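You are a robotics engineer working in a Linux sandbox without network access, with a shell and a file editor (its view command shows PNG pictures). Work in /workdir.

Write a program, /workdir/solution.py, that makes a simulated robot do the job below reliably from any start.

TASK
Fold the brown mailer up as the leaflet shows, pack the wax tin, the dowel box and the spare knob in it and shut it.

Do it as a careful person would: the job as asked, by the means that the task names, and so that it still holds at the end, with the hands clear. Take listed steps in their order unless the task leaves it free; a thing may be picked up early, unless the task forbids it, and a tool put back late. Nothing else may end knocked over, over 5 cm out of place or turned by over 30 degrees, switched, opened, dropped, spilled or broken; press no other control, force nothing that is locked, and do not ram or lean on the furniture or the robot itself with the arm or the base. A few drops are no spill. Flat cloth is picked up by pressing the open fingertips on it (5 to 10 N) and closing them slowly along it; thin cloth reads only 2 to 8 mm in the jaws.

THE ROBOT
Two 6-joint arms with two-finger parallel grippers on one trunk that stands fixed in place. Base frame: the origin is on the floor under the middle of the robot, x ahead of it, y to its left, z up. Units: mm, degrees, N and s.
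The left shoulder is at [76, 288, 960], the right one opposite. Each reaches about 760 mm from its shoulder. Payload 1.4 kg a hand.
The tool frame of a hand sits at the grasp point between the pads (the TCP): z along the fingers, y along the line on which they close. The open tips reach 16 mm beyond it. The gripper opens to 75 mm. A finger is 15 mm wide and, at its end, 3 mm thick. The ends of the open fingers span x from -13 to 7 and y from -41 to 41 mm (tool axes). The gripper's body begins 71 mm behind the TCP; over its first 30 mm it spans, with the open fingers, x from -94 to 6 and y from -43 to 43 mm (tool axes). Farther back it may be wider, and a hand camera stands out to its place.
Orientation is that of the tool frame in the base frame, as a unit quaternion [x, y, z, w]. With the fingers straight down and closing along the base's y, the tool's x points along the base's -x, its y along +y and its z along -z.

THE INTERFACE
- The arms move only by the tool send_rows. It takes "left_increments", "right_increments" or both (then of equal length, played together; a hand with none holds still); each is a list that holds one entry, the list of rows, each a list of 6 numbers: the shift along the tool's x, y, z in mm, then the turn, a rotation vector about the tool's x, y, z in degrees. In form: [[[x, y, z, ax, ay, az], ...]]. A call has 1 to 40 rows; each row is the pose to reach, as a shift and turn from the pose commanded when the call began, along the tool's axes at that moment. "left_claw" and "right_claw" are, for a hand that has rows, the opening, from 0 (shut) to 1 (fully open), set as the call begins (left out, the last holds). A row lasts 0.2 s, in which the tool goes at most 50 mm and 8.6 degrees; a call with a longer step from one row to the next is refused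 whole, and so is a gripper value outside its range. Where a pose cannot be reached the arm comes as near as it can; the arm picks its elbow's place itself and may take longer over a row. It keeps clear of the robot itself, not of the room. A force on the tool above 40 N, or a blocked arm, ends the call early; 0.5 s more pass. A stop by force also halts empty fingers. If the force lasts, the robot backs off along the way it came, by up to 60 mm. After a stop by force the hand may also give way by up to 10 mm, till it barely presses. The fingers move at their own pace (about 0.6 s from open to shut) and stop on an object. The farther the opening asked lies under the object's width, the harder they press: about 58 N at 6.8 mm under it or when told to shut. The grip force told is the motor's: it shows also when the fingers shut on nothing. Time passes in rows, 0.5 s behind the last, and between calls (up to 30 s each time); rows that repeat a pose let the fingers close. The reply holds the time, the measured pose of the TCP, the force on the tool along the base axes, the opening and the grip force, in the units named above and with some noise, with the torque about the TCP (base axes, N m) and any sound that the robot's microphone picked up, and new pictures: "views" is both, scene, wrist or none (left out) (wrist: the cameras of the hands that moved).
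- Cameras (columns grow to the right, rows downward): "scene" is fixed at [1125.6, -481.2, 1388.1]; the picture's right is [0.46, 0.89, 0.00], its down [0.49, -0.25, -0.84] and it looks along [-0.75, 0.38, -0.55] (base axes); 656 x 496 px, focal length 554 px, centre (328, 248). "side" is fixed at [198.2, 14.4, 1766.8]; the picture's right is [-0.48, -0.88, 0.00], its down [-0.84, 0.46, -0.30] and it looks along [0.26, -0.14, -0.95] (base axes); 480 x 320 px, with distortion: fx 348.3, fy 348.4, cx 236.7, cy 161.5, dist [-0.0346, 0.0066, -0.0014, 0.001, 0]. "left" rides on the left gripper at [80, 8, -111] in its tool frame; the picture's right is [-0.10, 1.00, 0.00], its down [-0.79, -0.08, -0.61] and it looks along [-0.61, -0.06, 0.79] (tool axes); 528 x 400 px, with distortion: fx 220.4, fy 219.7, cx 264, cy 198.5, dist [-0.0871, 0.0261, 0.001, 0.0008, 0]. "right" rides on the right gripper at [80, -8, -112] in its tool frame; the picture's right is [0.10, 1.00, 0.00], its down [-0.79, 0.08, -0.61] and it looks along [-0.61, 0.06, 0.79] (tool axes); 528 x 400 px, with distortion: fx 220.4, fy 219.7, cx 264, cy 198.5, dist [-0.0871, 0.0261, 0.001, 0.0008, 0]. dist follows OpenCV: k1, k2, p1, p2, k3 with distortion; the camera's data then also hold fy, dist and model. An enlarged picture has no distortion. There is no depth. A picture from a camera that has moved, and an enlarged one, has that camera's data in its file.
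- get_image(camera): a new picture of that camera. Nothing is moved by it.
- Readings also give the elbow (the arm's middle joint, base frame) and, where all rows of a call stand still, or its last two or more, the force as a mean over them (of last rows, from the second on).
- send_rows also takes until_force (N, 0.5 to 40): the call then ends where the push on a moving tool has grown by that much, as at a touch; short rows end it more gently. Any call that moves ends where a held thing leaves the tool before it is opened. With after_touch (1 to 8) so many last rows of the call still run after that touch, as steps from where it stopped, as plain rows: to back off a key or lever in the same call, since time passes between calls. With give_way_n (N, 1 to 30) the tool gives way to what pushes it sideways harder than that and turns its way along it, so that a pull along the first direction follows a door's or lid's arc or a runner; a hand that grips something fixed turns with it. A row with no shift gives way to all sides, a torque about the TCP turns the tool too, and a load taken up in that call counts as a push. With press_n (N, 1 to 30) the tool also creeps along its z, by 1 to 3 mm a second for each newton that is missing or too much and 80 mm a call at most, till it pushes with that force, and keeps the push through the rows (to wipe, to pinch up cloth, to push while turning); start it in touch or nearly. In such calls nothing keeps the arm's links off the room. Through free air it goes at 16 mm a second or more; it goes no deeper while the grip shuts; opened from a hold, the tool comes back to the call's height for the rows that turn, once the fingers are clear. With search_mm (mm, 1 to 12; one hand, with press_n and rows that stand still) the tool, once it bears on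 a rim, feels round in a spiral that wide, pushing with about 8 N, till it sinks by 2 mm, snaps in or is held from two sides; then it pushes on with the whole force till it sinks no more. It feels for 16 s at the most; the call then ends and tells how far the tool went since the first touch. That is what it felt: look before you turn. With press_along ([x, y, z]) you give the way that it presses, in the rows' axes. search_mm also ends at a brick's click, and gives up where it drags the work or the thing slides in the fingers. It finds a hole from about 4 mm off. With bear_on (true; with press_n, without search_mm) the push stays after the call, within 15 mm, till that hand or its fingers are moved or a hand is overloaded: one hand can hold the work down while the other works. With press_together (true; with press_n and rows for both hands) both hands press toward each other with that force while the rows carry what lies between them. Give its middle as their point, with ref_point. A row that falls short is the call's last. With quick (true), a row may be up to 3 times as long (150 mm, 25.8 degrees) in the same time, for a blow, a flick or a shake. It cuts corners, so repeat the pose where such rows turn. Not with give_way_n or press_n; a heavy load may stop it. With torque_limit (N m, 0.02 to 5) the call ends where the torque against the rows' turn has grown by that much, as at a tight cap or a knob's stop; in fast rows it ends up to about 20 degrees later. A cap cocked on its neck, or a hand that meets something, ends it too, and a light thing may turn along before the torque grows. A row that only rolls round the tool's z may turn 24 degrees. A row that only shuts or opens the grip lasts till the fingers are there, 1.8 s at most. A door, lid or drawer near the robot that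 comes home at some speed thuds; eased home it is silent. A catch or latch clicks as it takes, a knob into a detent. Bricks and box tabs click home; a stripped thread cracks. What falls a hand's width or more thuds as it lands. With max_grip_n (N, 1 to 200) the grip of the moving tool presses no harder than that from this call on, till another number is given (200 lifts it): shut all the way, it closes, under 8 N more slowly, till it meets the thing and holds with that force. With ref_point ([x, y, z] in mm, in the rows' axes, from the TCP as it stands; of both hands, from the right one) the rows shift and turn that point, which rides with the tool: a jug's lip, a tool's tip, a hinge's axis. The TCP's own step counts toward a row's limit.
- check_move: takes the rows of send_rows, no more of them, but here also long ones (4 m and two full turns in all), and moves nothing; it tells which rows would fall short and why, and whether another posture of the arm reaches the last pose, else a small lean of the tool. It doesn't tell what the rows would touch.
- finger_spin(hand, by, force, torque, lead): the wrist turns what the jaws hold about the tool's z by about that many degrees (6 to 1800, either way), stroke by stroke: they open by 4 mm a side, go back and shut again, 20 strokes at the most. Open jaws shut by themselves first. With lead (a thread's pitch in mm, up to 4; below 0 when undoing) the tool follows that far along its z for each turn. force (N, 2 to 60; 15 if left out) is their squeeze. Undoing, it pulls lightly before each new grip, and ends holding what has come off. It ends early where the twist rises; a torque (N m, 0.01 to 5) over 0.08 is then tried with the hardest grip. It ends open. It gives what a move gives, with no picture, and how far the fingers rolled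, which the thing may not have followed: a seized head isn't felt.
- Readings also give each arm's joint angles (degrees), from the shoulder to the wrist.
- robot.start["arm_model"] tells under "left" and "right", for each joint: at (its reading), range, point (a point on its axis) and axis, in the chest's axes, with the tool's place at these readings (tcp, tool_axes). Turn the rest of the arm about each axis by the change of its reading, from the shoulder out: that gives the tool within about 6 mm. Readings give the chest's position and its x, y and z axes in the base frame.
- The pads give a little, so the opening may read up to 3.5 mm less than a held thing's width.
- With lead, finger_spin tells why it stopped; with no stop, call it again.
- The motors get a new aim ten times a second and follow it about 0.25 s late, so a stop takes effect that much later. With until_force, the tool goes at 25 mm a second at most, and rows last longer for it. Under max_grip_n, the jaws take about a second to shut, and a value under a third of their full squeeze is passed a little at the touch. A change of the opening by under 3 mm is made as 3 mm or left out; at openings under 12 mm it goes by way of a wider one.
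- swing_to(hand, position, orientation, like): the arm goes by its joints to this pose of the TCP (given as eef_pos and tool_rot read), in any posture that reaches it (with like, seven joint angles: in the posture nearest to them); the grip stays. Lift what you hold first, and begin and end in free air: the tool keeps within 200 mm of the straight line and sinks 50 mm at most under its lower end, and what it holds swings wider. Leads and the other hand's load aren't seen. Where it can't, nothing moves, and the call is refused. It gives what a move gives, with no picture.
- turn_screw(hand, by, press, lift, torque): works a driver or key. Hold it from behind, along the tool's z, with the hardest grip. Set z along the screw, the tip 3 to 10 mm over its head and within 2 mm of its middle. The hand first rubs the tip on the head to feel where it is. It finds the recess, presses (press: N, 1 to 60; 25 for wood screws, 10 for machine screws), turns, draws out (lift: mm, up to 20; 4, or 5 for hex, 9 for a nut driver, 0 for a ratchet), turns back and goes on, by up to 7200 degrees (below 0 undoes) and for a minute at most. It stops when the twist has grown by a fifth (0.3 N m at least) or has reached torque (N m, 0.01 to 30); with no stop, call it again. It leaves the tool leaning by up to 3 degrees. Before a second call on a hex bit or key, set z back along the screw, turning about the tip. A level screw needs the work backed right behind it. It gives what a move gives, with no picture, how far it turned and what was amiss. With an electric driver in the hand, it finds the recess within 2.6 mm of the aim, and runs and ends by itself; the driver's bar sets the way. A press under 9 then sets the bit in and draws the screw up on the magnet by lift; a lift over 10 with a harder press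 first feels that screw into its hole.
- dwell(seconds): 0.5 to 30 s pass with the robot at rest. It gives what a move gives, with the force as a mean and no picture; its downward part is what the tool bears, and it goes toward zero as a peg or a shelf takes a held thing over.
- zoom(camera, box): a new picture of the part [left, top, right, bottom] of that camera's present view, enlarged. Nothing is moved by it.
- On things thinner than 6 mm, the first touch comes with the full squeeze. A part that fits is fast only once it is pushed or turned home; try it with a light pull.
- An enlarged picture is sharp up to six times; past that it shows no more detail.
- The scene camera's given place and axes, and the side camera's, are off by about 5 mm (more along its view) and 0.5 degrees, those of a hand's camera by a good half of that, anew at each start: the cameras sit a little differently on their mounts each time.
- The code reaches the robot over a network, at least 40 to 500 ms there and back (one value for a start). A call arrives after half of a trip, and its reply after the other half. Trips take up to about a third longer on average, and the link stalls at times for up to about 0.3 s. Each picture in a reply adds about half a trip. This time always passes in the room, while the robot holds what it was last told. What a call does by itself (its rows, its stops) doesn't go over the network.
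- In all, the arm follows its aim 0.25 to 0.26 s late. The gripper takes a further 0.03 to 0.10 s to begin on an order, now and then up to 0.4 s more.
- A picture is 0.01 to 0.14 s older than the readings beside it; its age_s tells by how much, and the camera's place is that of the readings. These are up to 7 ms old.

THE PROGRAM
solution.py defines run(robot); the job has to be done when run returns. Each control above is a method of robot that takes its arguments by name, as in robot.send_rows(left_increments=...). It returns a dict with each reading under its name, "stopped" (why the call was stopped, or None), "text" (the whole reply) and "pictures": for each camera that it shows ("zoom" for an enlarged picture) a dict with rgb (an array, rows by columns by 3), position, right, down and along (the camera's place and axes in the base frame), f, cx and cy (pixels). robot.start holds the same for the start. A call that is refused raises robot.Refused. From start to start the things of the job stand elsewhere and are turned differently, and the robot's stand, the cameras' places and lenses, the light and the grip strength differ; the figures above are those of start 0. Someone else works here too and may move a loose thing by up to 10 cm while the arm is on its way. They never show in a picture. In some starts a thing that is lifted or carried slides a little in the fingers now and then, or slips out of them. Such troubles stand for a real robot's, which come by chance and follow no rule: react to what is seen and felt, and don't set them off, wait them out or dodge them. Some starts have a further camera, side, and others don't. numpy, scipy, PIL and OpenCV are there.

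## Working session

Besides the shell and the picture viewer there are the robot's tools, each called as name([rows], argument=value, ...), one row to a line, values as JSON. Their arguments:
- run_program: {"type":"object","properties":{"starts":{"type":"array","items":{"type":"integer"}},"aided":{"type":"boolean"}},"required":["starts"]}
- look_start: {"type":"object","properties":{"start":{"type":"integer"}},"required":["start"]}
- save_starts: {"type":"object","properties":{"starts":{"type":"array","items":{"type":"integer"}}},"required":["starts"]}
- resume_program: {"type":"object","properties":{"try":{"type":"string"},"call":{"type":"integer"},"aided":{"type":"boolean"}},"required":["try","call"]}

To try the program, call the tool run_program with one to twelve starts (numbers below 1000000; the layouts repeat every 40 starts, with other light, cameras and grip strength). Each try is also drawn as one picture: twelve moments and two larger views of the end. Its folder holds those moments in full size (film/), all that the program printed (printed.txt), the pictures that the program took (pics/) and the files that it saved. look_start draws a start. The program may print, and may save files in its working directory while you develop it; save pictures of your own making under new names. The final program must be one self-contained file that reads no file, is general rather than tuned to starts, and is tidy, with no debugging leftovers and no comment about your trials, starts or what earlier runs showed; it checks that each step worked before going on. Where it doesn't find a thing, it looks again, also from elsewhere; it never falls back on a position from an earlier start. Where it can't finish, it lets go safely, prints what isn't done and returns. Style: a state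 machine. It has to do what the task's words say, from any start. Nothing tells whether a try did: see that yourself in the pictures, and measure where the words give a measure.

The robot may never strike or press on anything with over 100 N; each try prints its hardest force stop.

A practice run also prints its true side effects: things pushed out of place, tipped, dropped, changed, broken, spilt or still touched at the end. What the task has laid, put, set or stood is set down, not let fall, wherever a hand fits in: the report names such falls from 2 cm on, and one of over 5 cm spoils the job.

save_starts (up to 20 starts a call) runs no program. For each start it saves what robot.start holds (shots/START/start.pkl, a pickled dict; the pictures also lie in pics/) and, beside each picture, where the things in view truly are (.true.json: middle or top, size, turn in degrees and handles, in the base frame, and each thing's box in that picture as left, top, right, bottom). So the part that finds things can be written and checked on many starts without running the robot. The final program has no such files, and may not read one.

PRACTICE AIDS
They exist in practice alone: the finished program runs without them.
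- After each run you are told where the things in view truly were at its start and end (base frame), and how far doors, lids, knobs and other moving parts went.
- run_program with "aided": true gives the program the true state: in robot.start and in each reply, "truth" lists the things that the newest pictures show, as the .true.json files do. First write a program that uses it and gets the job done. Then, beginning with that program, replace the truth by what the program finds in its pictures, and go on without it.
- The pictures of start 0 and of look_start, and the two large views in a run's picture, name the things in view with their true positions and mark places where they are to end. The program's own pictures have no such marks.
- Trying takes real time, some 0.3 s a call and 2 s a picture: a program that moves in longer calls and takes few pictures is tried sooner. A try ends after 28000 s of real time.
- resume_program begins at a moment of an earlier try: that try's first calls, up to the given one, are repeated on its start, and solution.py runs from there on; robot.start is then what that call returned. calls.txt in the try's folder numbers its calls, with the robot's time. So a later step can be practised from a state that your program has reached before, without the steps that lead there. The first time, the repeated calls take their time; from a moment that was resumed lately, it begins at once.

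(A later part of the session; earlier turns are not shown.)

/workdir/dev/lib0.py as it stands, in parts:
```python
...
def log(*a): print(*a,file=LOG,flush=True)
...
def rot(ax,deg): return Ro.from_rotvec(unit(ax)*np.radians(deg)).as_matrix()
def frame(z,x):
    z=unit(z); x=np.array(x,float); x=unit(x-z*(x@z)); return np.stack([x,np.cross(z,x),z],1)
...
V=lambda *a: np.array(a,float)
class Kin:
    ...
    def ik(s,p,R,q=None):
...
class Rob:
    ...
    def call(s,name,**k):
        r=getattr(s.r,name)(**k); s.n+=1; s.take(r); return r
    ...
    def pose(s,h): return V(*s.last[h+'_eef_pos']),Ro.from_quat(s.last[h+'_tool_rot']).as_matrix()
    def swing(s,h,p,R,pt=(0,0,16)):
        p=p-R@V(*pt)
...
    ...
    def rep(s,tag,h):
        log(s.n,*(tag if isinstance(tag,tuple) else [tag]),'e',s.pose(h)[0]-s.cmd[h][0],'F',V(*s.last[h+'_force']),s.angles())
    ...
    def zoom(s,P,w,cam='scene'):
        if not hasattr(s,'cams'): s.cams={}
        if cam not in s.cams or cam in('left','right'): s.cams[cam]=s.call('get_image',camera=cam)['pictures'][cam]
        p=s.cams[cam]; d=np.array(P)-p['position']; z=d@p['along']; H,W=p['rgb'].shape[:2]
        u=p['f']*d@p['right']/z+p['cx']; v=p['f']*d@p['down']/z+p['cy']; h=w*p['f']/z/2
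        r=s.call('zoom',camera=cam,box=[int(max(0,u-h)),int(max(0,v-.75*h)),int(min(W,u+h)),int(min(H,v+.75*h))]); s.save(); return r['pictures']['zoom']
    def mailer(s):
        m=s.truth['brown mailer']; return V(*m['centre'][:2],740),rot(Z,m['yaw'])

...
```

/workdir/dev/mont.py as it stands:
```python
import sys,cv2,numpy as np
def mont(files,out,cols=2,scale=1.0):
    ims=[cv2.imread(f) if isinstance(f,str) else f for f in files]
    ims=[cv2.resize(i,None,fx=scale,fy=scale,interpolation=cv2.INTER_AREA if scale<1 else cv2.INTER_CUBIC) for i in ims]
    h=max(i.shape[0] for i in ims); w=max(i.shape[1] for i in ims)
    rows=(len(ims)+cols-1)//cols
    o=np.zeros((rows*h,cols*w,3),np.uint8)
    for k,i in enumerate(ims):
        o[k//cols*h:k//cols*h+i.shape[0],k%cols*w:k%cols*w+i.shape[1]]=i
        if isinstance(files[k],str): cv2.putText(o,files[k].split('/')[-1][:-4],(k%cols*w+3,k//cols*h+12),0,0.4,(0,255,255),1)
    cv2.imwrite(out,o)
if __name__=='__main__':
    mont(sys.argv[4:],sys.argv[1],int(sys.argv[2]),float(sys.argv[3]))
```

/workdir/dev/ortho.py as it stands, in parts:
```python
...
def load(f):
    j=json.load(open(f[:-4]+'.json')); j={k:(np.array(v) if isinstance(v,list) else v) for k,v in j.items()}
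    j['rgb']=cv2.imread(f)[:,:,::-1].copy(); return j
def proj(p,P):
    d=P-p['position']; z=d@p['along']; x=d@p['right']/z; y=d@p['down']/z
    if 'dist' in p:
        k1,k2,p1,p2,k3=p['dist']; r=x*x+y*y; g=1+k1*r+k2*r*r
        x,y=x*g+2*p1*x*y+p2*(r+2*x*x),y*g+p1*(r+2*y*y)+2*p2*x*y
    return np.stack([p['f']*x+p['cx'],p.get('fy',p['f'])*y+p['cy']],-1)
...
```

View /workdir/dev/v.png

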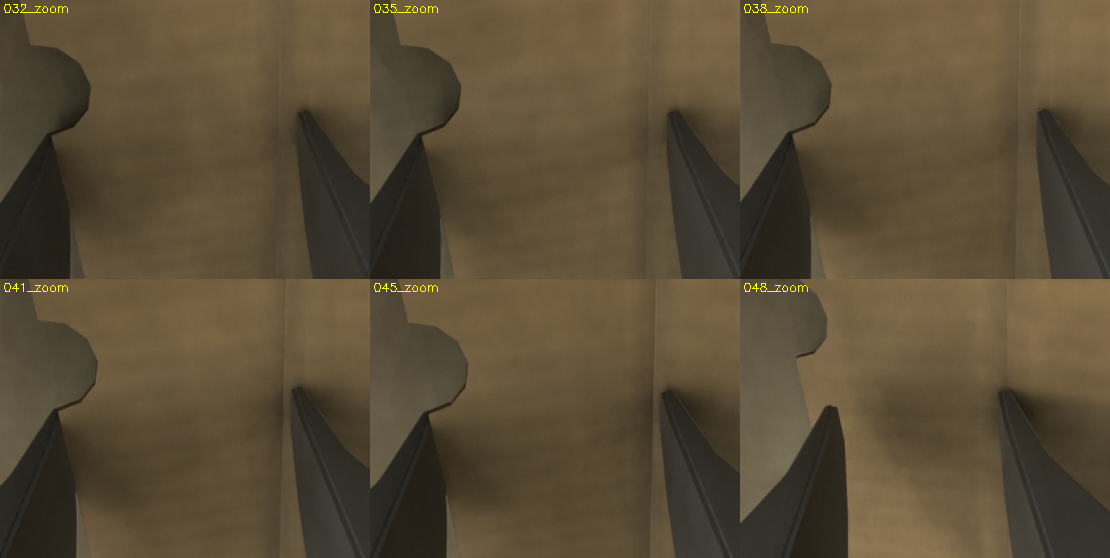

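```bash
cd /workdir; ls; ls dev runs | head -80
```

```text
dev
pics
runs
shots
solution.py
start0
dev:
exp.py
geo.py
kin.py
last.sh
lib0.py
m0.png
m16.png
m24.png
m32.png
m8.png
mk.sh
mont.py
ortho.py
survey.py
t1.py
t2.py
v.png
v2.png

runs:
003_start2
004_start35
005_start20
006_start20
007_start20
008_start12
009_start3
010_start20
011_start3
012_start3
013_start3
014_start9
015_start9
016_start9
017_start9
018_start9
019_start9
020_start9
```

```bash
cd /workdir; cat dev/lib0.py; echo ------; cat dev/exp.py; cat dev/mk.sh dev/last.sh
```

```text
import numpy as np, cv2, time, pickle
from scipy.spatial.transform import Rotation as Ro
np.set_printoptions(precision=1,suppress=True,linewidth=200)
LOG=open('log.txt','w')
def log(*a): print(*a,file=LOG,flush=True)
def unit(v): v=np.array(v,float); return v/np.linalg.norm(v)
def rot(ax,deg): return Ro.from_rotvec(unit(ax)*np.radians(deg)).as_matrix()
def frame(z,x):
    z=unit(z); x=np.array(x,float); x=unit(x-z*(x@z)); return np.stack([x,np.cross(z,x),z],1)
X,Y,Z=np.eye(3)
V=lambda *a: np.array(a,float)
class Kin:
    def __init__(s,m,chest):
        i=[0,1,3,4,5,6]; s.i=i
        s.at=np.radians(np.array(m['at'])[i]); s.rng=np.radians(np.array(m['range'])[i])
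        s.pt=np.array(m['point'])[i]+chest; s.ax=np.array([unit(a) for a in np.array(m['axis'])[i]])
        s.tcp=np.array(m['tcp'])+chest; s.R=Ro.from_matrix(np.array(m['tool_axes']).T).as_matrix()
        s.K=[np.cross(np.eye(3),a) for a in s.ax]
    def fk(s,q):
        R=np.eye(3); t=np.zeros(3); P=[];A=[]
        for k in range(6):
            P.append(R@s.pt[k]+t); A.append(R@s.ax[k]); d=q[k]-s.at[k]; K=s.K[k]
            R=R@(np.eye(3)+np.sin(d)*K+(1-np.cos(d))*K@K); t=P[-1]-R@s.pt[k]
        p=R@s.tcp+t; P=np.array(P); A=np.array(A)
        return p,R@s.R,np.vstack([np.cross(A,p-P).T,A.T]),P
    def ik(s,p,R,q=None):
        if q is None:
            w=p+R@V(-44,0,-166)-s.pt[0]; q=np.radians(V(np.degrees(np.arctan2(w[1],w[0]))*s.ax[0][2],30,90,55,90,0))
        q=q.copy()
        for _ in range(40):
            a,A,J,_=s.fk(q); e=np.r_[p-a,200*Ro.from_matrix(R@A.T).as_rotvec()]
            if np.abs(e).max()<.02: break
            J[3:]*=200; d=np.linalg.solve(J.T@J+4*np.eye(6),J.T@e); q+=d*min(1,.5/np.abs(d).max())
        else: return q,-99.
        return q,np.degrees(min((q-s.rng[:,0]).min(),(s.rng[:,1]-q).min()))
def sd(a): return np.sin(np.radians(a))
def cd(a): return np.cos(np.radians(a))
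KP=V(450,400,400,11,11,11)
class Rob:
    def __init__(s,robot,cmd=None):
        s.r=robot; s.last=robot.start; s.n=0; s.truth={}
        s.cmd={h:s.pose(h) for h in ('left','right')}
        if cmd: s.cmd=cmd
        s.cmds={}; s.des={}
        if 'arm_model' in robot.start: s.kin={h:Kin(robot.start['arm_model'][h],V(0,0,960)) for h in ('left','right')}
        s.take(robot.start)
    def take(s,r):
        if 'left_eef_pos' in r: s.last=r
        for t in r.get('truth') or []: s.truth[t['name'].replace('brown mailer ','')]=dict(t,n=s.n)
    def call(s,name,**k):
        r=getattr(s.r,name)(**k); s.n+=1; s.take(r); return r
    def save(s):
        s.cmds[s.n]=(dict(s.cmd),{k:v for k,v in s.last.items() if k not in('pictures','text','truth')},dict(s.truth)); pickle.dump(s.cmds,open('cmds.pkl','wb'))
    def pose(s,h): return V(*s.last[h+'_eef_pos']),Ro.from_quat(s.last[h+'_tool_rot']).as_matrix()
    def swing(s,h,p,R,pt=(0,0,16)):
        p=p-R@V(*pt)
        s.call('swing_to',hand=h,position=list(p),orientation=list(Ro.from_matrix(R).as_quat())); s.cmd[h]=s.des[h]=(p,R); s.save()
    def path(s,h,way,pt=(0,0,16),step=30,ang=6,claw=None,hold=0,F=None,**k):
        p0,R0=s.des.get(h,s.cmd[h]); pt=V(*pt); P=[]; a,A=p0+R0@pt,R0
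        for b,B in way:
            B=A if B is None else B
            rv=Ro.from_matrix(A.T@B).as_rotvec()
            n=int(max(1,np.ceil(np.linalg.norm(b-a)/step),np.ceil(np.degrees(np.linalg.norm(rv))/ang)))
            for i in range(1,n+1):
                R=A@Ro.from_rotvec(rv*i/n).as_matrix(); P.append((a+(b-a)*i/n-R@pt,R))
            a,A=b,B
        s.des[h]=P[-1]
        if F is not None:
            K=s.kin[h]; q=np.radians(np.array(s.last[h+'_joint angles'])[K.i]); Q=[]
            for p,R in P:
                q,m=K.ik(p,R,q); J=K.fk(q)[2]
                Q.append(K.fk(q-J.T@np.r_[F,np.cross(R@pt,F)]/1000/KP)[:2])
            P=Q
        P+=[P[-1]]*hold
        while P:
            c,P=P[:40],P[40:]; p0,R0=s.cmd[h]
            rows=[[float(v) for v in np.r_[R0.T@(p-p0),Ro.from_matrix(R0.T@R).as_rotvec(degrees=True)]] for p,R in c]
            kk=dict(k); kk[h+'_increments']=[rows]
            if claw is not None: kk[h+'_claw']=claw
            r=s.call('send_rows',**kk); s.cmd[h]=c[-1]
            extra=[l for l in r['text'].split('\n') if not l.startswith(('left_','right_','chest','clock','left joints','right joints','stops so','stopped'))]
            if extra: log('  text',extra)
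            if 'out of reach' in r['text'] or 'passed its limit' in r['text']: raise SystemError('short')
            if r['stopped'] or 'press_n' in k:
                log('  stopped',r['stopped']); s.cmd[h]=s.pose(h); break
        s.save(); return r
    def go(s,h,p,R=None,**k): return s.path(h,[(p,R)],**k)
    def tip(s,h,pt=(0,0,16)): p,R=s.pose(h); return p+R@V(*pt)
    def rep(s,tag,h):
        log(s.n,*(tag if isinstance(tag,tuple) else [tag]),'e',s.pose(h)[0]-s.cmd[h][0],'F',V(*s.last[h+'_force']),s.angles())
    def angles(s):
        m=s.truth.get('brown mailer',{})
        return '%d,%d,%d,%d'%(*m['centre'],m['yaw'])+' '+' '.join(''.join(w[0] for w in n.split())+('=' if t['n']==s.n else '~')+'%.0f'%t['now'] for n,t in s.truth.items() if 'now' in t and abs(t['now'])>.6)
    def zoom(s,P,w,cam='scene'):
        if not hasattr(s,'cams'): s.cams={}
        if cam not in s.cams or cam in('left','right'): s.cams[cam]=s.call('get_image',camera=cam)['pictures'][cam]
        p=s.cams[cam]; d=np.array(P)-p['position']; z=d@p['along']; H,W=p['rgb'].shape[:2]
        u=p['f']*d@p['right']/z+p['cx']; v=p['f']*d@p['down']/z+p['cy']; h=w*p['f']/z/2
        r=s.call('zoom',camera=cam,box=[int(max(0,u-h)),int(max(0,v-.75*h)),int(min(W,u+h)),int(min(H,v+.75*h))]); s.save(); return r['pictures']['zoom']
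    def mailer(s):
        m=s.truth['brown mailer']; return V(*m['centre'][:2],740),rot(Z,m['yaw'])

def guard(f):
    def g(robot):
        try: f(robot)
        except Exception as e:
            import traceback; log(''.join(traceback.format_exc().splitlines(True)[3:5]),repr(e))
    return g
def resume(robot,run,n):
    cmd,last,truth=pickle.load(open(f'/workdir/runs/{run}/cmds.pkl','rb'))[n]
    if 'left_eef_pos' not in robot.start: robot.start.update(last)
    robot.start['arm_model']=pickle.load(open('/workdir/shots/%d/start.pkl'%(int(run.split('start')[1])%40),'rb'))['arm_model']
    r=Rob(robot,dict(cmd)); r.n=n
    for k,v in truth.items(): r.truth.setdefault(k,v)
    return r
------
def run(robot):
    r=resume(robot,'019_start9',22); h='left'
    def setup():
        global o,u,R0,s
        c,M=r.mailer(); o=c+M@V(25,-56,0); u=-M[:,1]; R0=frame(-Z,-M[:,0]); s=np.sign(R0[:,1]@u)
    setup()
    R=lambda t: rot(np.cross(u,Z),t)@R0
    def rep(t):
        d=r.tip(h)-o
        r.rep((t,V(d@u,d[2]),'w',r.last[h+'_gripper_width'],r.last[h+'_grip_force'],'M%.2f'%(V(*r.last[h+'_moment'])@np.cross(u,Z))),h)
    pi=(0,-s*r.last[h+'_gripper_width']/2,16); p=r.tip(h,pi); r.des[h]=r.pose(h)
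    for t in (3,7,11,15,19,23,30,40,55):
        r.go(h,p,R(t),pt=pi,F=22*Z); rep(t)
        if t<25: r.zoom(r.tip(h),90,h)
        if r.last[h+'_gripper_width']<40: break
    if r.truth['front wall']['now']<30: return
    r.go(h,p+8*Z,R(55),pt=pi,claw=1,hold=3); rep('open')
    r.go(h,o+25*u+70*Z,R(0)); rep('away'); setup()
    a=r.truth['front wall']['now']
    A=lambda rad,a: o+rad*(u*cd(a)+Z*sd(a))+2*Z
    r.go(h,A(28,a)+40*Z,R(-25),claw=.6);r.go(h,A(28,a)+3*Z); rep('straddle')
    r.go(h,A(28,50),claw=0,max_grip_n=200,hold=4); rep('pinch'); r.zoom(r.tip(h),130,h)
    for am in (70,90,105,120,135,150):
        r.path(h,[(A(28,a),R(a-90)) for a in range(max(65,am-50),am+1,5)],claw=0); rep(('fold',am))
        for a in range(am-10,max(60,am-51),-10): r.go(h,A(28,a),R(a-90)); rep(('  back',a))
        if am>90:
            r.go(h,A(28,a),claw=.4,hold=3); rep('free'); r.go(h,A(28,a),claw=0,hold=3)
cd /workdir; (cat dev/lib0.py dev/exp.py; echo "run=guard(run)") > solution.py
#!/bin/bash
cd /workdir; d=$(ls -d runs/* | sort -V | tail -1); echo $d; cat $d/log.txt; python3 dev/mont.py  dev/v.png ${1:-3} ${2:-0.7} $(ls $d/pics/*${3:-zoom}.png 2>/dev/null| grep -v /000) 2>/dev/null
```

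View /workdir/start0/pics/000_scene.png

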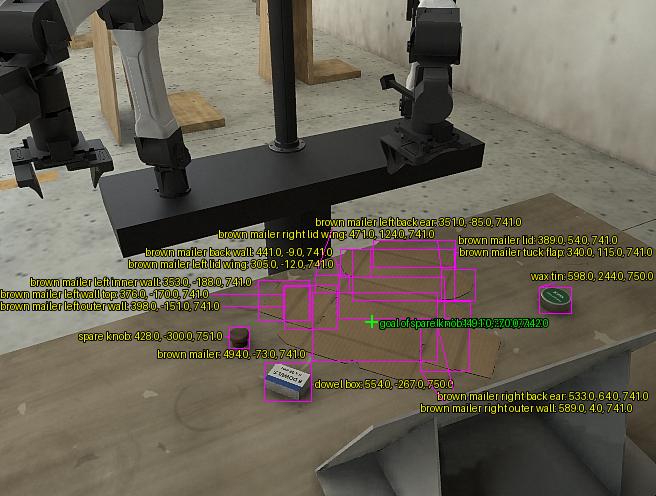

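```bash
cd /workdir; ls pics runs/*/pics | head -60; cat shots/9/pics/000_scene.true.json | head -c 5000; cat runs/020_start9/log.txt
```

```text
pics:

runs/015_start9/pics:
000_left.json
000_left.png
000_right.json
000_right.png
000_scene.json
000_scene.png
000_side.json
000_side.png
008_left.json
008_left.png
009_zoom.json
009_zoom.png
010_left.json
010_left.png
011_zoom.json
011_zoom.png
013_left.json
013_left.png
014_zoom.json
014_zoom.png
017_left.json
017_left.png
018_zoom.json
018_zoom.png
021_left.json
021_left.png
022_zoom.json
022_zoom.png
025_left.json
025_left.png
026_zoom.json
026_zoom.png

runs/016_start9/pics:
022_left.json
022_left.png
024_zoom.json
024_zoom.png

runs/017_start9/pics:
022_left.json
022_left.png
023_zoom.json
023_zoom.png

runs/020_start9/pics:
031_left.json
031_left.png
032_zoom.json
032_zoom.png
034_left.json
034_left.png
035_zoom.json
035_zoom.png
037_left.json
037_left.png
038_zoom.json
{"time_s": 0.0, "things": [{"name": "brown mailer", "centre": [321.0, 111.0, 741.0], "size": [191.0, 112.0, 2.0], "yaw": -61.0, "tilt": 0, "foot_top_z": [740.0, 742.0], "box": [311, 205, 425, 300]}, {"name": "wax tin", "centre": [451.0, 451.0, 750.0], "size": [52.0, 52.0, 20.0], "yaw": 166.0, "tilt": 0, "foot_top_z": [740.0, 760.0], "box": [244, 408, 285, 452]}, {"name": "brown mailer inside", "top": [325.0, 113.0, 742.0], "size": [152.0, 86.0], "yaw": -61.0}, {"name": "dowel box", "centre": [268.0, -310.0, 750.0], "size": [60.0, 38.0, 20.0], "yaw": -151.0, "tilt": 0, "foot_top_z": [740.0, 760.0], "box": [377, 96, 407, 119]}, {"name": "spare knob", "centre": [451.0, -114.0, 751.0], "size": [34.0, 34.0, 22.0], "yaw": 59.0, "tilt": 0, "foot_top_z": [740.0, 762.0], "box": [290, 156, 308, 168]}, {"name": "brown mailer left back ear", "centre": [336.0, 254.0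, 741.0], "handles": [[324.0, 269.0, 741.0]], "moves": "turns", "axis": [0.88, 0.48, 0.0], "pivot": [350.0, 233.0, 741.0], "now": 0.0, "shut_open": [90.0, 0.0], "box": [332, 299, 377, 332]}, {"name": "brown mailer back wall", "centre": [394.0, 151.0, 741.0], "moves": "turns", "axis": [0.48, -0.88, 0.0], "pivot": [371.0, 138.0, 741.0], "now": -0.0, "shut_open": [90.0, 0.0], "box": [283, 225, 363, 311]}, {"name": "brown mailer left outer wall", "centre": [263.0, 219.0, 741.0], "moves": "turns", "axis": [0.88, 0.48, 0.0], "pivot": [276.0, 195.0, 741.0], "now": -0.0, "shut_open": [90.0, 0.0], "box": [364, 276, 445, 326]}, {"name": "brown mailer left wall top", "centre": [249.0, 245.0, 741.0], "moves": "turns", "axis": [0.88, 0.48, 0.0], "pivot": [250.0, 243.0, 741.0], "now": 0.0, "shut_open": [90.0, 0.0], "box": [382, 300, 444, 327]}, {"name": "brown mailer left lid wing", "centre": [416.0, 285.0, 741.0], "handles": [[418.0, 307.0, 741.0]], "moves": "turns", "axis": [0.88, 0.48, 0.0], "pivot": [424.0, 267.0, 741.0], "now": 0.0, "shut_open": [90.0, 0.0], "box": [266, 309, 330, 352]}, {"name": "brown mailer right front ear", "centre": [306.0, -31.0, 741.0], "handles": [[319.0, -47.0, 741.0]], "moves": "turns", "axis": [-0.88, -0.48, 0.0], "pivot": [293.0, -11.0, 741.0], "now": -0.0, "shut_open": [90.0, 0.0], "box": [366, 184, 394, 205]}, {"name": "brown mailer left inner wall", "centre": [235.0, 270.0, 741.0], "handles": [[226.0, 287.0, 741.0]], "moves": "turns", "axis": [0.88, 0.48, 0.0], "pivot": [247.0, 247.0, 741.0], "now": 0.0, "shut_open": [90.0, 0.0], "box": [384, 302, 463, 353]}, {"name": "brown mailer lid", "centre": [466.0, 190.0, 741.0], "moves": "turns", "axis": [0.48, -0.88, 0.0], "pivot": [418.0, 164.0, 741.0], "now": -0.0, "shut_open": [90.0, 0.0], "box": [224,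 236, 330, 334]}, {"name": "brown mailer right inner wall", "centre": [408.0, -48.0, 741.0], "handles": [[417.0, -64.0, 741.0]], "moves": "turns", "axis": [-0.88, -0.48, 0.0], "pivot": [395.0, -25.0, 741.0], "now": 0.0, "shut_open": [90.0, 0.0], "box": [289, 185, 324, 203]}, {"name": "brown mailer left front ear", "centre": [193.0, 176.0, 741.0], "handles": [[188.0, 195.0, 741.0]], "moves": "turns", "axis": [0.88, 0.48, 0.0], "pivot": [203.0, 153.0, 741.0], "now": -0.0, "shut_open": [90.0, 0.0], "box": [426, 265, 462, 297]}, {"name": "brown mailer right wall top", "centre": [394.0, -23.0, 741.0], "moves": "turns", "axis": [-0.88, -0.48, 0.0], "pivot": [393.0, -20.0, 741.0], "now": 0.0, "shut_open": [90.0, 0.0], "box": [299, 195, 327, 205]}]}23 3 [31.7  3.4] w 57.8 8.0 M-0.62 e [-1.3 14.9  8.7] F [-1.   0.  18.8] 324,111,741,-61 fw=10
26 7 [30.8  5.5] w 57.8 7.5 M-0.68 e [-5.2 13.8  9.2] F [-0.1 -0.7 21.9] 324,111,741,-61 fw=14
29 11 [30.1  7.3] w 57.4 6.3 M-0.63 e [-9.8 12.7 10. ] F [-2.7  1.5 19.3] 324,111,741,-61 fw=18
32 15 [30.   8.9] w 54.7 7.7 M-0.58 e [-14.9  11.3  11.2] F [-1.5  0.7 21. ] 324,111,741,-61 fw=23
35 19 [28.4 10.5] w 54.3 6.9 M-0.57 e [-19.3  11.1  13. ] F [-3.1  0.4 20.8] 324,111,741,-61 fw=27
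38 23 [23.8  9.2] w 38.8 0.1 M-0.24 e [-18.7   7.3  12.7] F [ 0.9 -0.9 17.2] 325,111,741,-61 fw=6
```

```bash
cd /workdir; cat dev/ortho.py; cat shots/9/pics/000_left.json; echo; cat > dev/exp.py <<'EOF'
def run(robot):
    r=Rob(robot); rng=np.random.default_rng(1); D=[]
    c,M=r.mailer(); cen=c+M@V(0,60,0)
    down=frame(-Z,-X)
    park={'left':V(230,480,980),'right':V(230,-480,980)}
    for h in park: r.swing(h,park[h],down)
    for cam,W,H in (('side',480,320),('scene',656,496)):
        r.call('get_image',camera=cam); r.zoom(cen,560,cam)
    for h in park:
        K=r.kin[h]; n=0
        while n<22:
            R=rot(rot(Z,rng.uniform(0,360))@X,rng.uniform(0,45) if n>2 else 0)@rot(Z,rng.uniform(-130,130))@down
            p=V(rng.uniform(290,460),rng.uniform(-130,130),rng.uniform(790,900) if n>2 else 900)
            t=p-R@V(0,0,16); cp=t+R@V(80,0,-111); al=R@V(-.61,0,.79)
            if al[2]>-.4: continue
            g=cp+al*(740-cp[2])/al[2]
            if np.linalg.norm(g-cen)>110 or cp[0]<200: continue
            q,m=K.ik(t,R)
            if m<8: continue
            try: r.swing(h,p,R)
            except robot.Refused as e: log('refused',e); continue
            r.call('dwell',seconds=.5)
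            pic=r.call('get_image',camera=h)['pictures'][h]
            d=dict(h=h,n=r.n,pic=pic,q=r.last[h+'_joint angles'],pose=r.pose(h),cmd=r.cmd[h],F=r.last[h+'_force'],M=r.last[h+'_moment'])
            if n<2:
                d['zooms']=[r.call('zoom',camera=h,box=[u,v,u+200,v+150])['pictures']['zoom'] for u in (0,164,328) for v in (0,125,250)]
            D.append(d); r.rep(n,h); n+=1
        r.swing(h,park[h],down)
    for d in D:
        for p in [d['pic']]+d.get('zooms',[]): p['rgb']=cv2.imencode('.jpg',p['rgb'],[1,97])[1]
    pickle.dump((D,r.truth),open('cal.pkl','wb'))
EOF
sh dev/mk.sh
```

```text
import json,numpy as np,cv2
def load(f):
    j=json.load(open(f[:-4]+'.json')); j={k:(np.array(v) if isinstance(v,list) else v) for k,v in j.items()}
    j['rgb']=cv2.imread(f)[:,:,::-1].copy(); return j
def proj(p,P):
    d=P-p['position']; z=d@p['along']; x=d@p['right']/z; y=d@p['down']/z
    if 'dist' in p:
        k1,k2,p1,p2,k3=p['dist']; r=x*x+y*y; g=1+k1*r+k2*r*r
        x,y=x*g+2*p1*x*y+p2*(r+2*x*x),y*g+p1*(r+2*y*y)+2*p2*x*y
    return np.stack([p['f']*x+p['cx'],p.get('fy',p['f'])*y+p['cy']],-1)
def ortho(p,x0,x1,y0,y1,res,z=740):
    X,Y=np.meshgrid(np.arange(x1,x0,-res),np.arange(y1,y0,-res),indexing='ij')
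    uv=proj(p,np.stack([X,Y,0*X+z],-1)).astype(np.float32)
    return cv2.remap(p['rgb'],uv[...,0],uv[...,1],cv2.INTER_LINEAR)
if __name__=='__main__':
    from mont import mont
    ims=[]
    for s in range(40):
        o=ortho(load(f'shots/{s}/pics/000_side.png'),0,900,-650,650,4)[:,:,::-1].copy()
        o=cv2.convertScaleAbs(o,alpha=110/np.median(o))
        for x in (200,400,600,800): cv2.line(o,(0,(900-x)//4),(8,(900-x)//4),(0,255,255))
        cv2.putText(o,str(s),(5,15),0,.5,(0,255,255))
        ims.append(o)
    mont(ims[:20],'dev/v.png',5); mont(ims[20:],'dev/v2.png',5)
{"position": [258.4, 210.3, 1064.1], "right": [0.1001, 0.9949, -0.0089], "down": [0.7868, -0.0736, 0.6129], "along": [0.6091, -0.0683, -0.7901], "f": 220.4, "cx": 264.0, "cy": 198.5, "fy": 219.7, "dist": [-0.0871, 0.0261, 0.001, 0.0008, 0], "model": "radial", "age_s": 0.017}
```

run_program(starts=[9], aided=true)

```text
start 9: the program ran to its end; ended at 123 s after 178 calls; force stops 0; side effects: none; picture: runs/021_start9/film.png
truly, at the start (base frame, mm): brown mailer middle [321.0, 111.0, 741.0], turned -61.0 degrees; wax tin middle [451.0, 451.0, 750.0], turned 166.0 degrees; brown mailer inside top [325.0, 113.0, 742.0], turned -61.0 degrees; dowel box middle [268.0, -310.0, 750.0], turned -151.0 degrees; spare knob middle [451.0, -114.0, 751.0], turned 59.0 degrees; brown mailer left back ear middle [336.0, 254.0, 741.0], turned to 0.0 degrees (shut 90.0, open 0.0); brown mailer back wall middle [394.0, 151.0, 741.0], turned to -0.0 degrees (shut 90.0, open 0.0); brown mailer left outer wall middle [263.0, 219.0, 741.0], turned to -0.0 degrees (shut 90.0, open 0.0); brown mailer left wall top middle [249.0, 245.0, 741.0], turned to 0.0 degrees (shut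 90.0, open 0.0); brown mailer left lid wing middle [416.0, 285.0, 741.0], turned to 0.0 degrees (shut 90.0, open 0.0); brown mailer right front ear middle [306.0, -31.0, 741.0], turned to -0.0 degrees (shut 90.0, open 0.0); brown mailer left inner wall middle [235.0, 270.0, 741.0], turned to 0.0 degrees (shut 90.0, open 0.0); brown mailer lid middle [466.0, 190.0, 741.0], turned to -0.0 degrees (shut 90.0, open 0.0); brown mailer right inner wall middle [408.0, -48.0, 741.0], turned to 0.0 degrees (shut 90.0, open 0.0); brown mailer left front ear middle [193.0, 176.0, 741.0], turned to -0.0 degrees (shut 90.0, open 0.0); brown mailer right wall top middle [394.0, -23.0, 741.0], turned to 0.0 degrees (shut 90.0, open 0.0)
truly, at the end (base frame, mm): brown mailer middle [321.0, 111.0, 741.0], turned -61.0 degrees; wax tin middle [451.0, 451.0, 750.0], turned 166.0 degrees; brown mailer inside top [325.0, 113.0, 742.0], turned -61.0 degrees; dowel box middle [268.0, -310.0, 750.0], turned -151.0 degrees; spare knob middle [451.0, -114.0, 751.0], turned 59.0 degrees; brown mailer left inner wall middle [235.0, 270.0, 741.0], turned to 0.0 degrees (shut 90.0, open 0.0); brown mailer left wall top middle [249.0, 245.0, 741.0], turned to 0.0 degrees (shut 90.0, open 0.0); brown mailer left back ear middle [336.0, 254.0, 741.0], turned to 0.0 degrees (shut 90.0, open 0.0); brown mailer left outer wall middle [263.0, 219.0, 741.0], turned to -0.0 degrees (shut 90.0, open 0.0); brown mailer left lid wing middle [416.0, 285.0, 741.0], turned to 0.0 degrees (shut 90.0, open 0.0); brown mailer left front ear middle [193.0, 176.0, 741.0], turned to -0.0 degrees (shut 90.0, open 0.0); brown mailer back wall middle [394.0, 151.0, 741.0], turned to -0.0 degrees (shut 90.0, open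 0.0)
truly, parts that move: brown mailer left back ear turns from 90 (shut) to 0 (open) degrees: 0 at the start, 0 to 0 on the way, 0 at the end; brown mailer back wall turns from 90 (shut) to 0 (open) degrees: -0 at the start, -0 to -0 on the way, -0 at the end; brown mailer left outer wall turns from 90 (shut) to 0 (open) degrees: -0 at the start, -0 to -0 on the way, -0 at the end; brown mailer left wall top turns from 90 (shut) to 0 (open) degrees: 0 at the start, 0 to 0 on the way, 0 at the end; brown mailer left lid wing turns from 90 (shut) to 0 (open) degrees: 0 at the start, 0 to 0 on the way, 0 at the end; brown mailer right front ear turns from 90 (shut) to 0 (open) degrees: -0 at the start, -0 to -0 on the way, -0 at the end; brown mailer left inner wall turns from 90 (shut) to 0 (open) degrees: 0 at the start, 0 to 0 on the way, 0 at the end; brown mailer lid turns from 90 (shut) to 0 (open) degrees: -0 at the start, -0 to -0 on the way, -0 at the end
```

```bash
cd /workdir; cat > dev/t3.py <<'EOF'
import pickle,cv2,numpy as np,sys
sys.path.insert(0,'dev')
from mont import mont
D,T=pickle.load(open('runs/021_start9/cal.pkl','rb'))
print(len(D)); print({k:v for k,v in D[0]['zooms'][0].items() if k!='rgb'})
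ims=[cv2.imdecode(d['pic']['rgb'],1)[:,:,::-1].copy() for d in D[:6]+D[22:28]]
mont(ims,'dev/v.png',4)
ims=[cv2.imdecode(p['rgb'],1)[:,:,::-1].copy() for p in D[0]['zooms']]
ims=[ims[i] for i in (0,3,6,1,4,7,2,5,8)]
mont(ims,'dev/v2.png',3)
EOF
python3 dev/t3.py; cat dev/mont.py
```

```text
44
{'position': array([ 283.5,   18.9, 1028.5]), 'right': array([-0.4853,  0.8744, -0.0033]), 'down': array([0.6916, 0.3861, 0.6105]), 'along': array([ 0.5351,  0.2939, -0.7921]), 'f': 526.9, 'cx': 682.8, 'cy': 516.3, 'age_s': 0.027}
import sys,cv2,numpy as np
def mont(files,out,cols=2,scale=1.0):
    ims=[cv2.imread(f) if isinstance(f,str) else f for f in files]
    ims=[cv2.resize(i,None,fx=scale,fy=scale,interpolation=cv2.INTER_AREA if scale<1 else cv2.INTER_CUBIC) for i in ims]
    h=max(i.shape[0] for i in ims); w=max(i.shape[1] for i in ims)
    rows=(len(ims)+cols-1)//cols
    o=np.zeros((rows*h,cols*w,3),np.uint8)
    for k,i in enumerate(ims):
        o[k//cols*h:k//cols*h+i.shape[0],k%cols*w:k%cols*w+i.shape[1]]=i
        if isinstance(files[k],str): cv2.putText(o,files[k].split('/')[-1][:-4],(k%cols*w+3,k//cols*h+12),0,0.4,(0,255,255),1)
    cv2.imwrite(out,o)
if __name__=='__main__':
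    mont(sys.argv[4:],sys.argv[1],int(sys.argv[2]),float(sys.argv[3]))
```

View /workdir/dev/v.png

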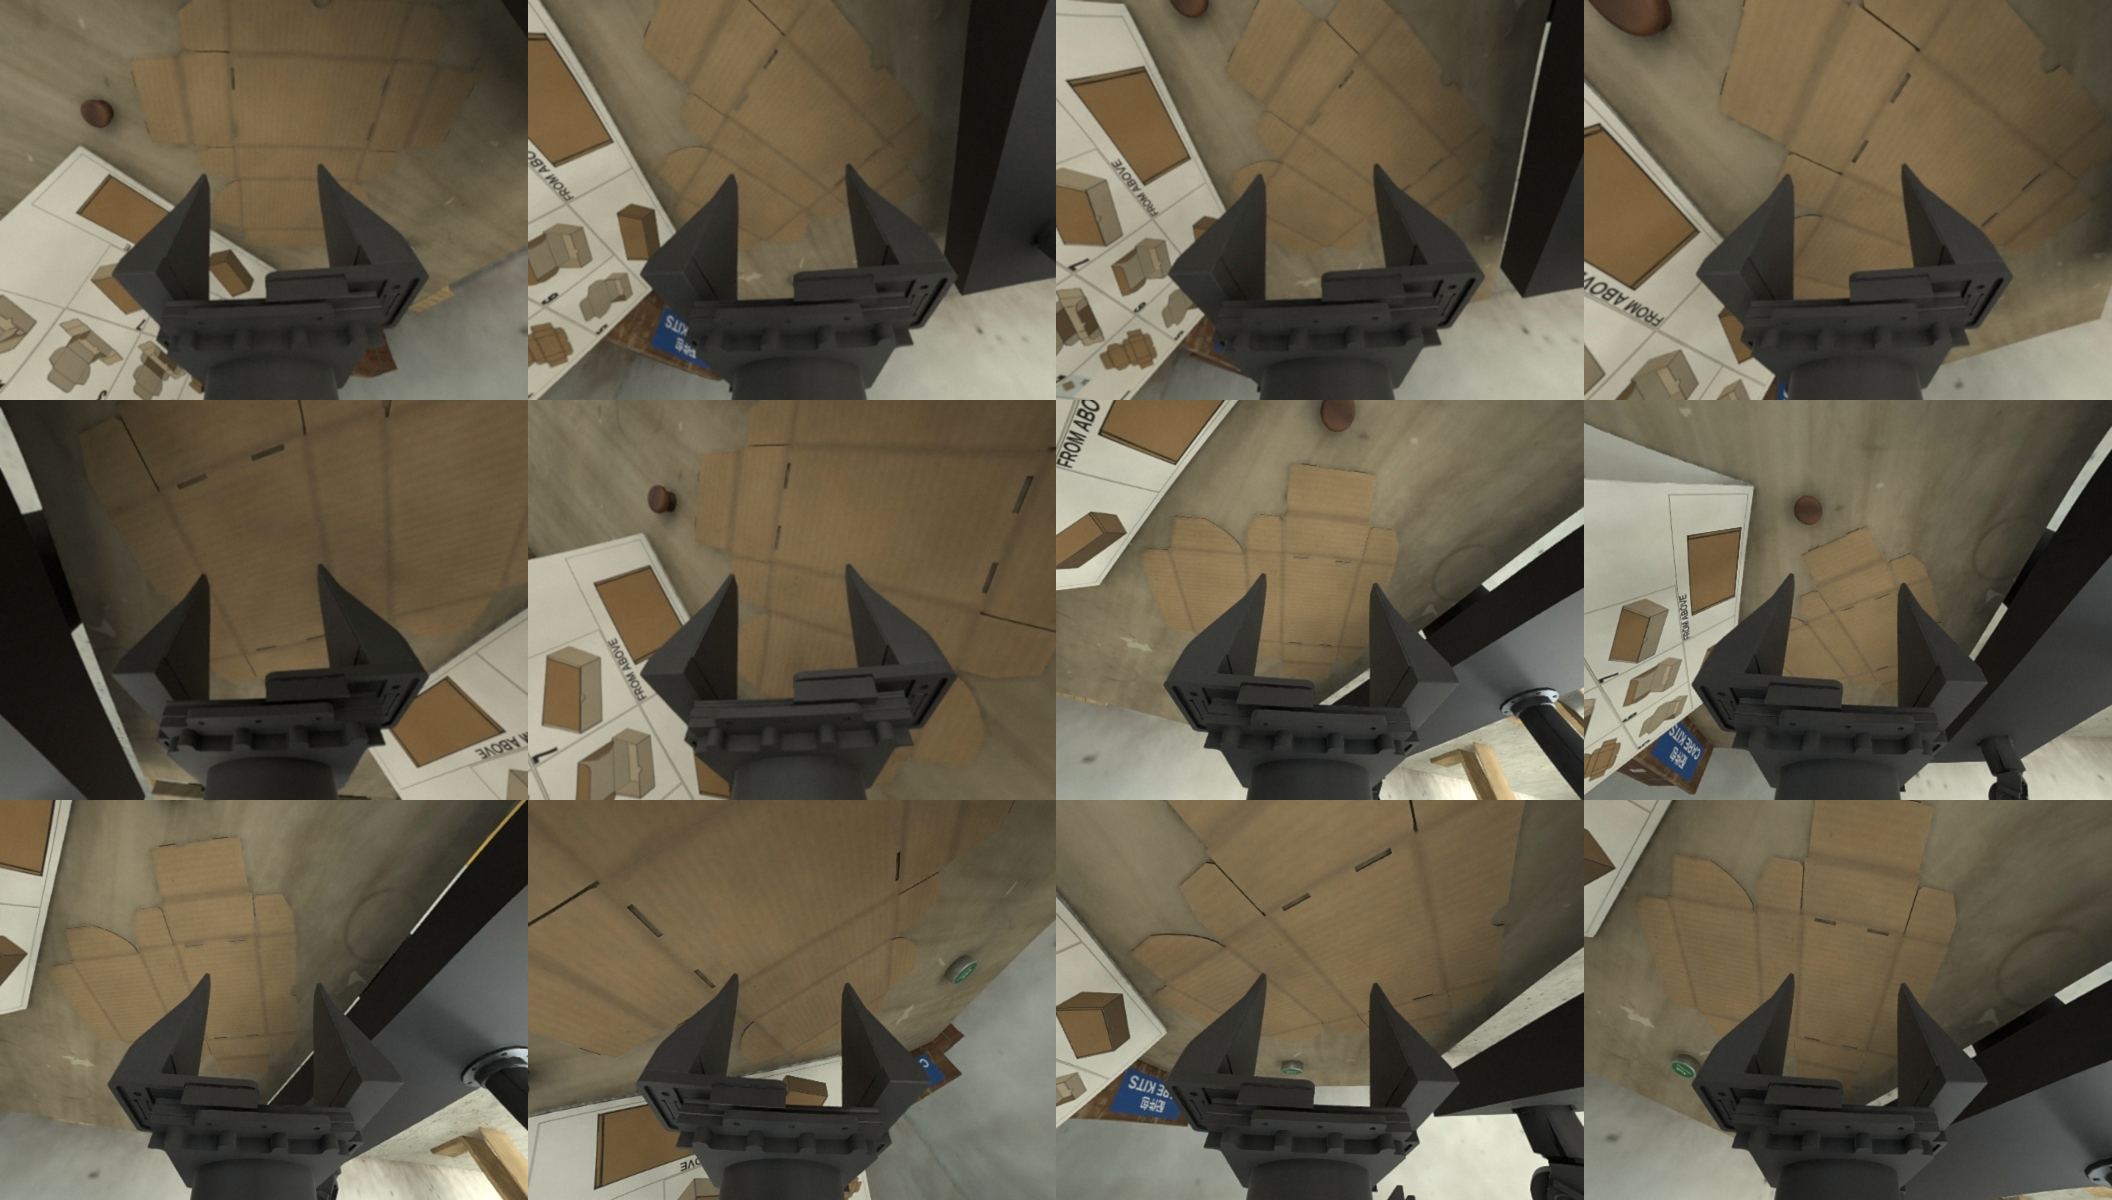

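```bash
cd /workdir; ls runs/021_start9/pics | head -20; cat > dev/t3.py <<'EOF'
import pickle,cv2,numpy as np,sys,glob
sys.path.insert(0,'dev')
from ortho import *
f=sorted(glob.glob('runs/021_start9/pics/*zoom.png'))[0]; p=load(f)
a=np.radians(-61); M=np.array([[np.cos(a),-np.sin(a),0],[np.sin(a),np.cos(a),0],[0,0,1]])
res=.3
xs=np.arange(-230,230,res); ys=np.arange(290,-130,-res)
Xg,Yg=np.meshgrid(xs,ys); P=np.stack([Xg,Yg,0*Xg+2],-1)@M.T+[321,111,740]
uv=proj(p,P).astype(np.float32); o=cv2.remap(p['rgb'],uv[...,0],uv[...,1],cv2.INTER_CUBIC)[:,:,::-1].copy()
o=cv2.convertScaleAbs(o,alpha=1.5)
cv2.imwrite('dev/v.png',o)
EOF
python3 dev/t3.py
```

```text
000_left.json
000_left.png
000_right.json
000_right.png
000_scene.json
000_scene.png
000_side.json
000_side.png
003_side.json
003_side.png
004_side.json
004_side.png
005_zoom.json
005_zoom.png
006_scene.json
006_scene.png
007_scene.json
007_scene.png
008_zoom.json
008_zoom.png
```

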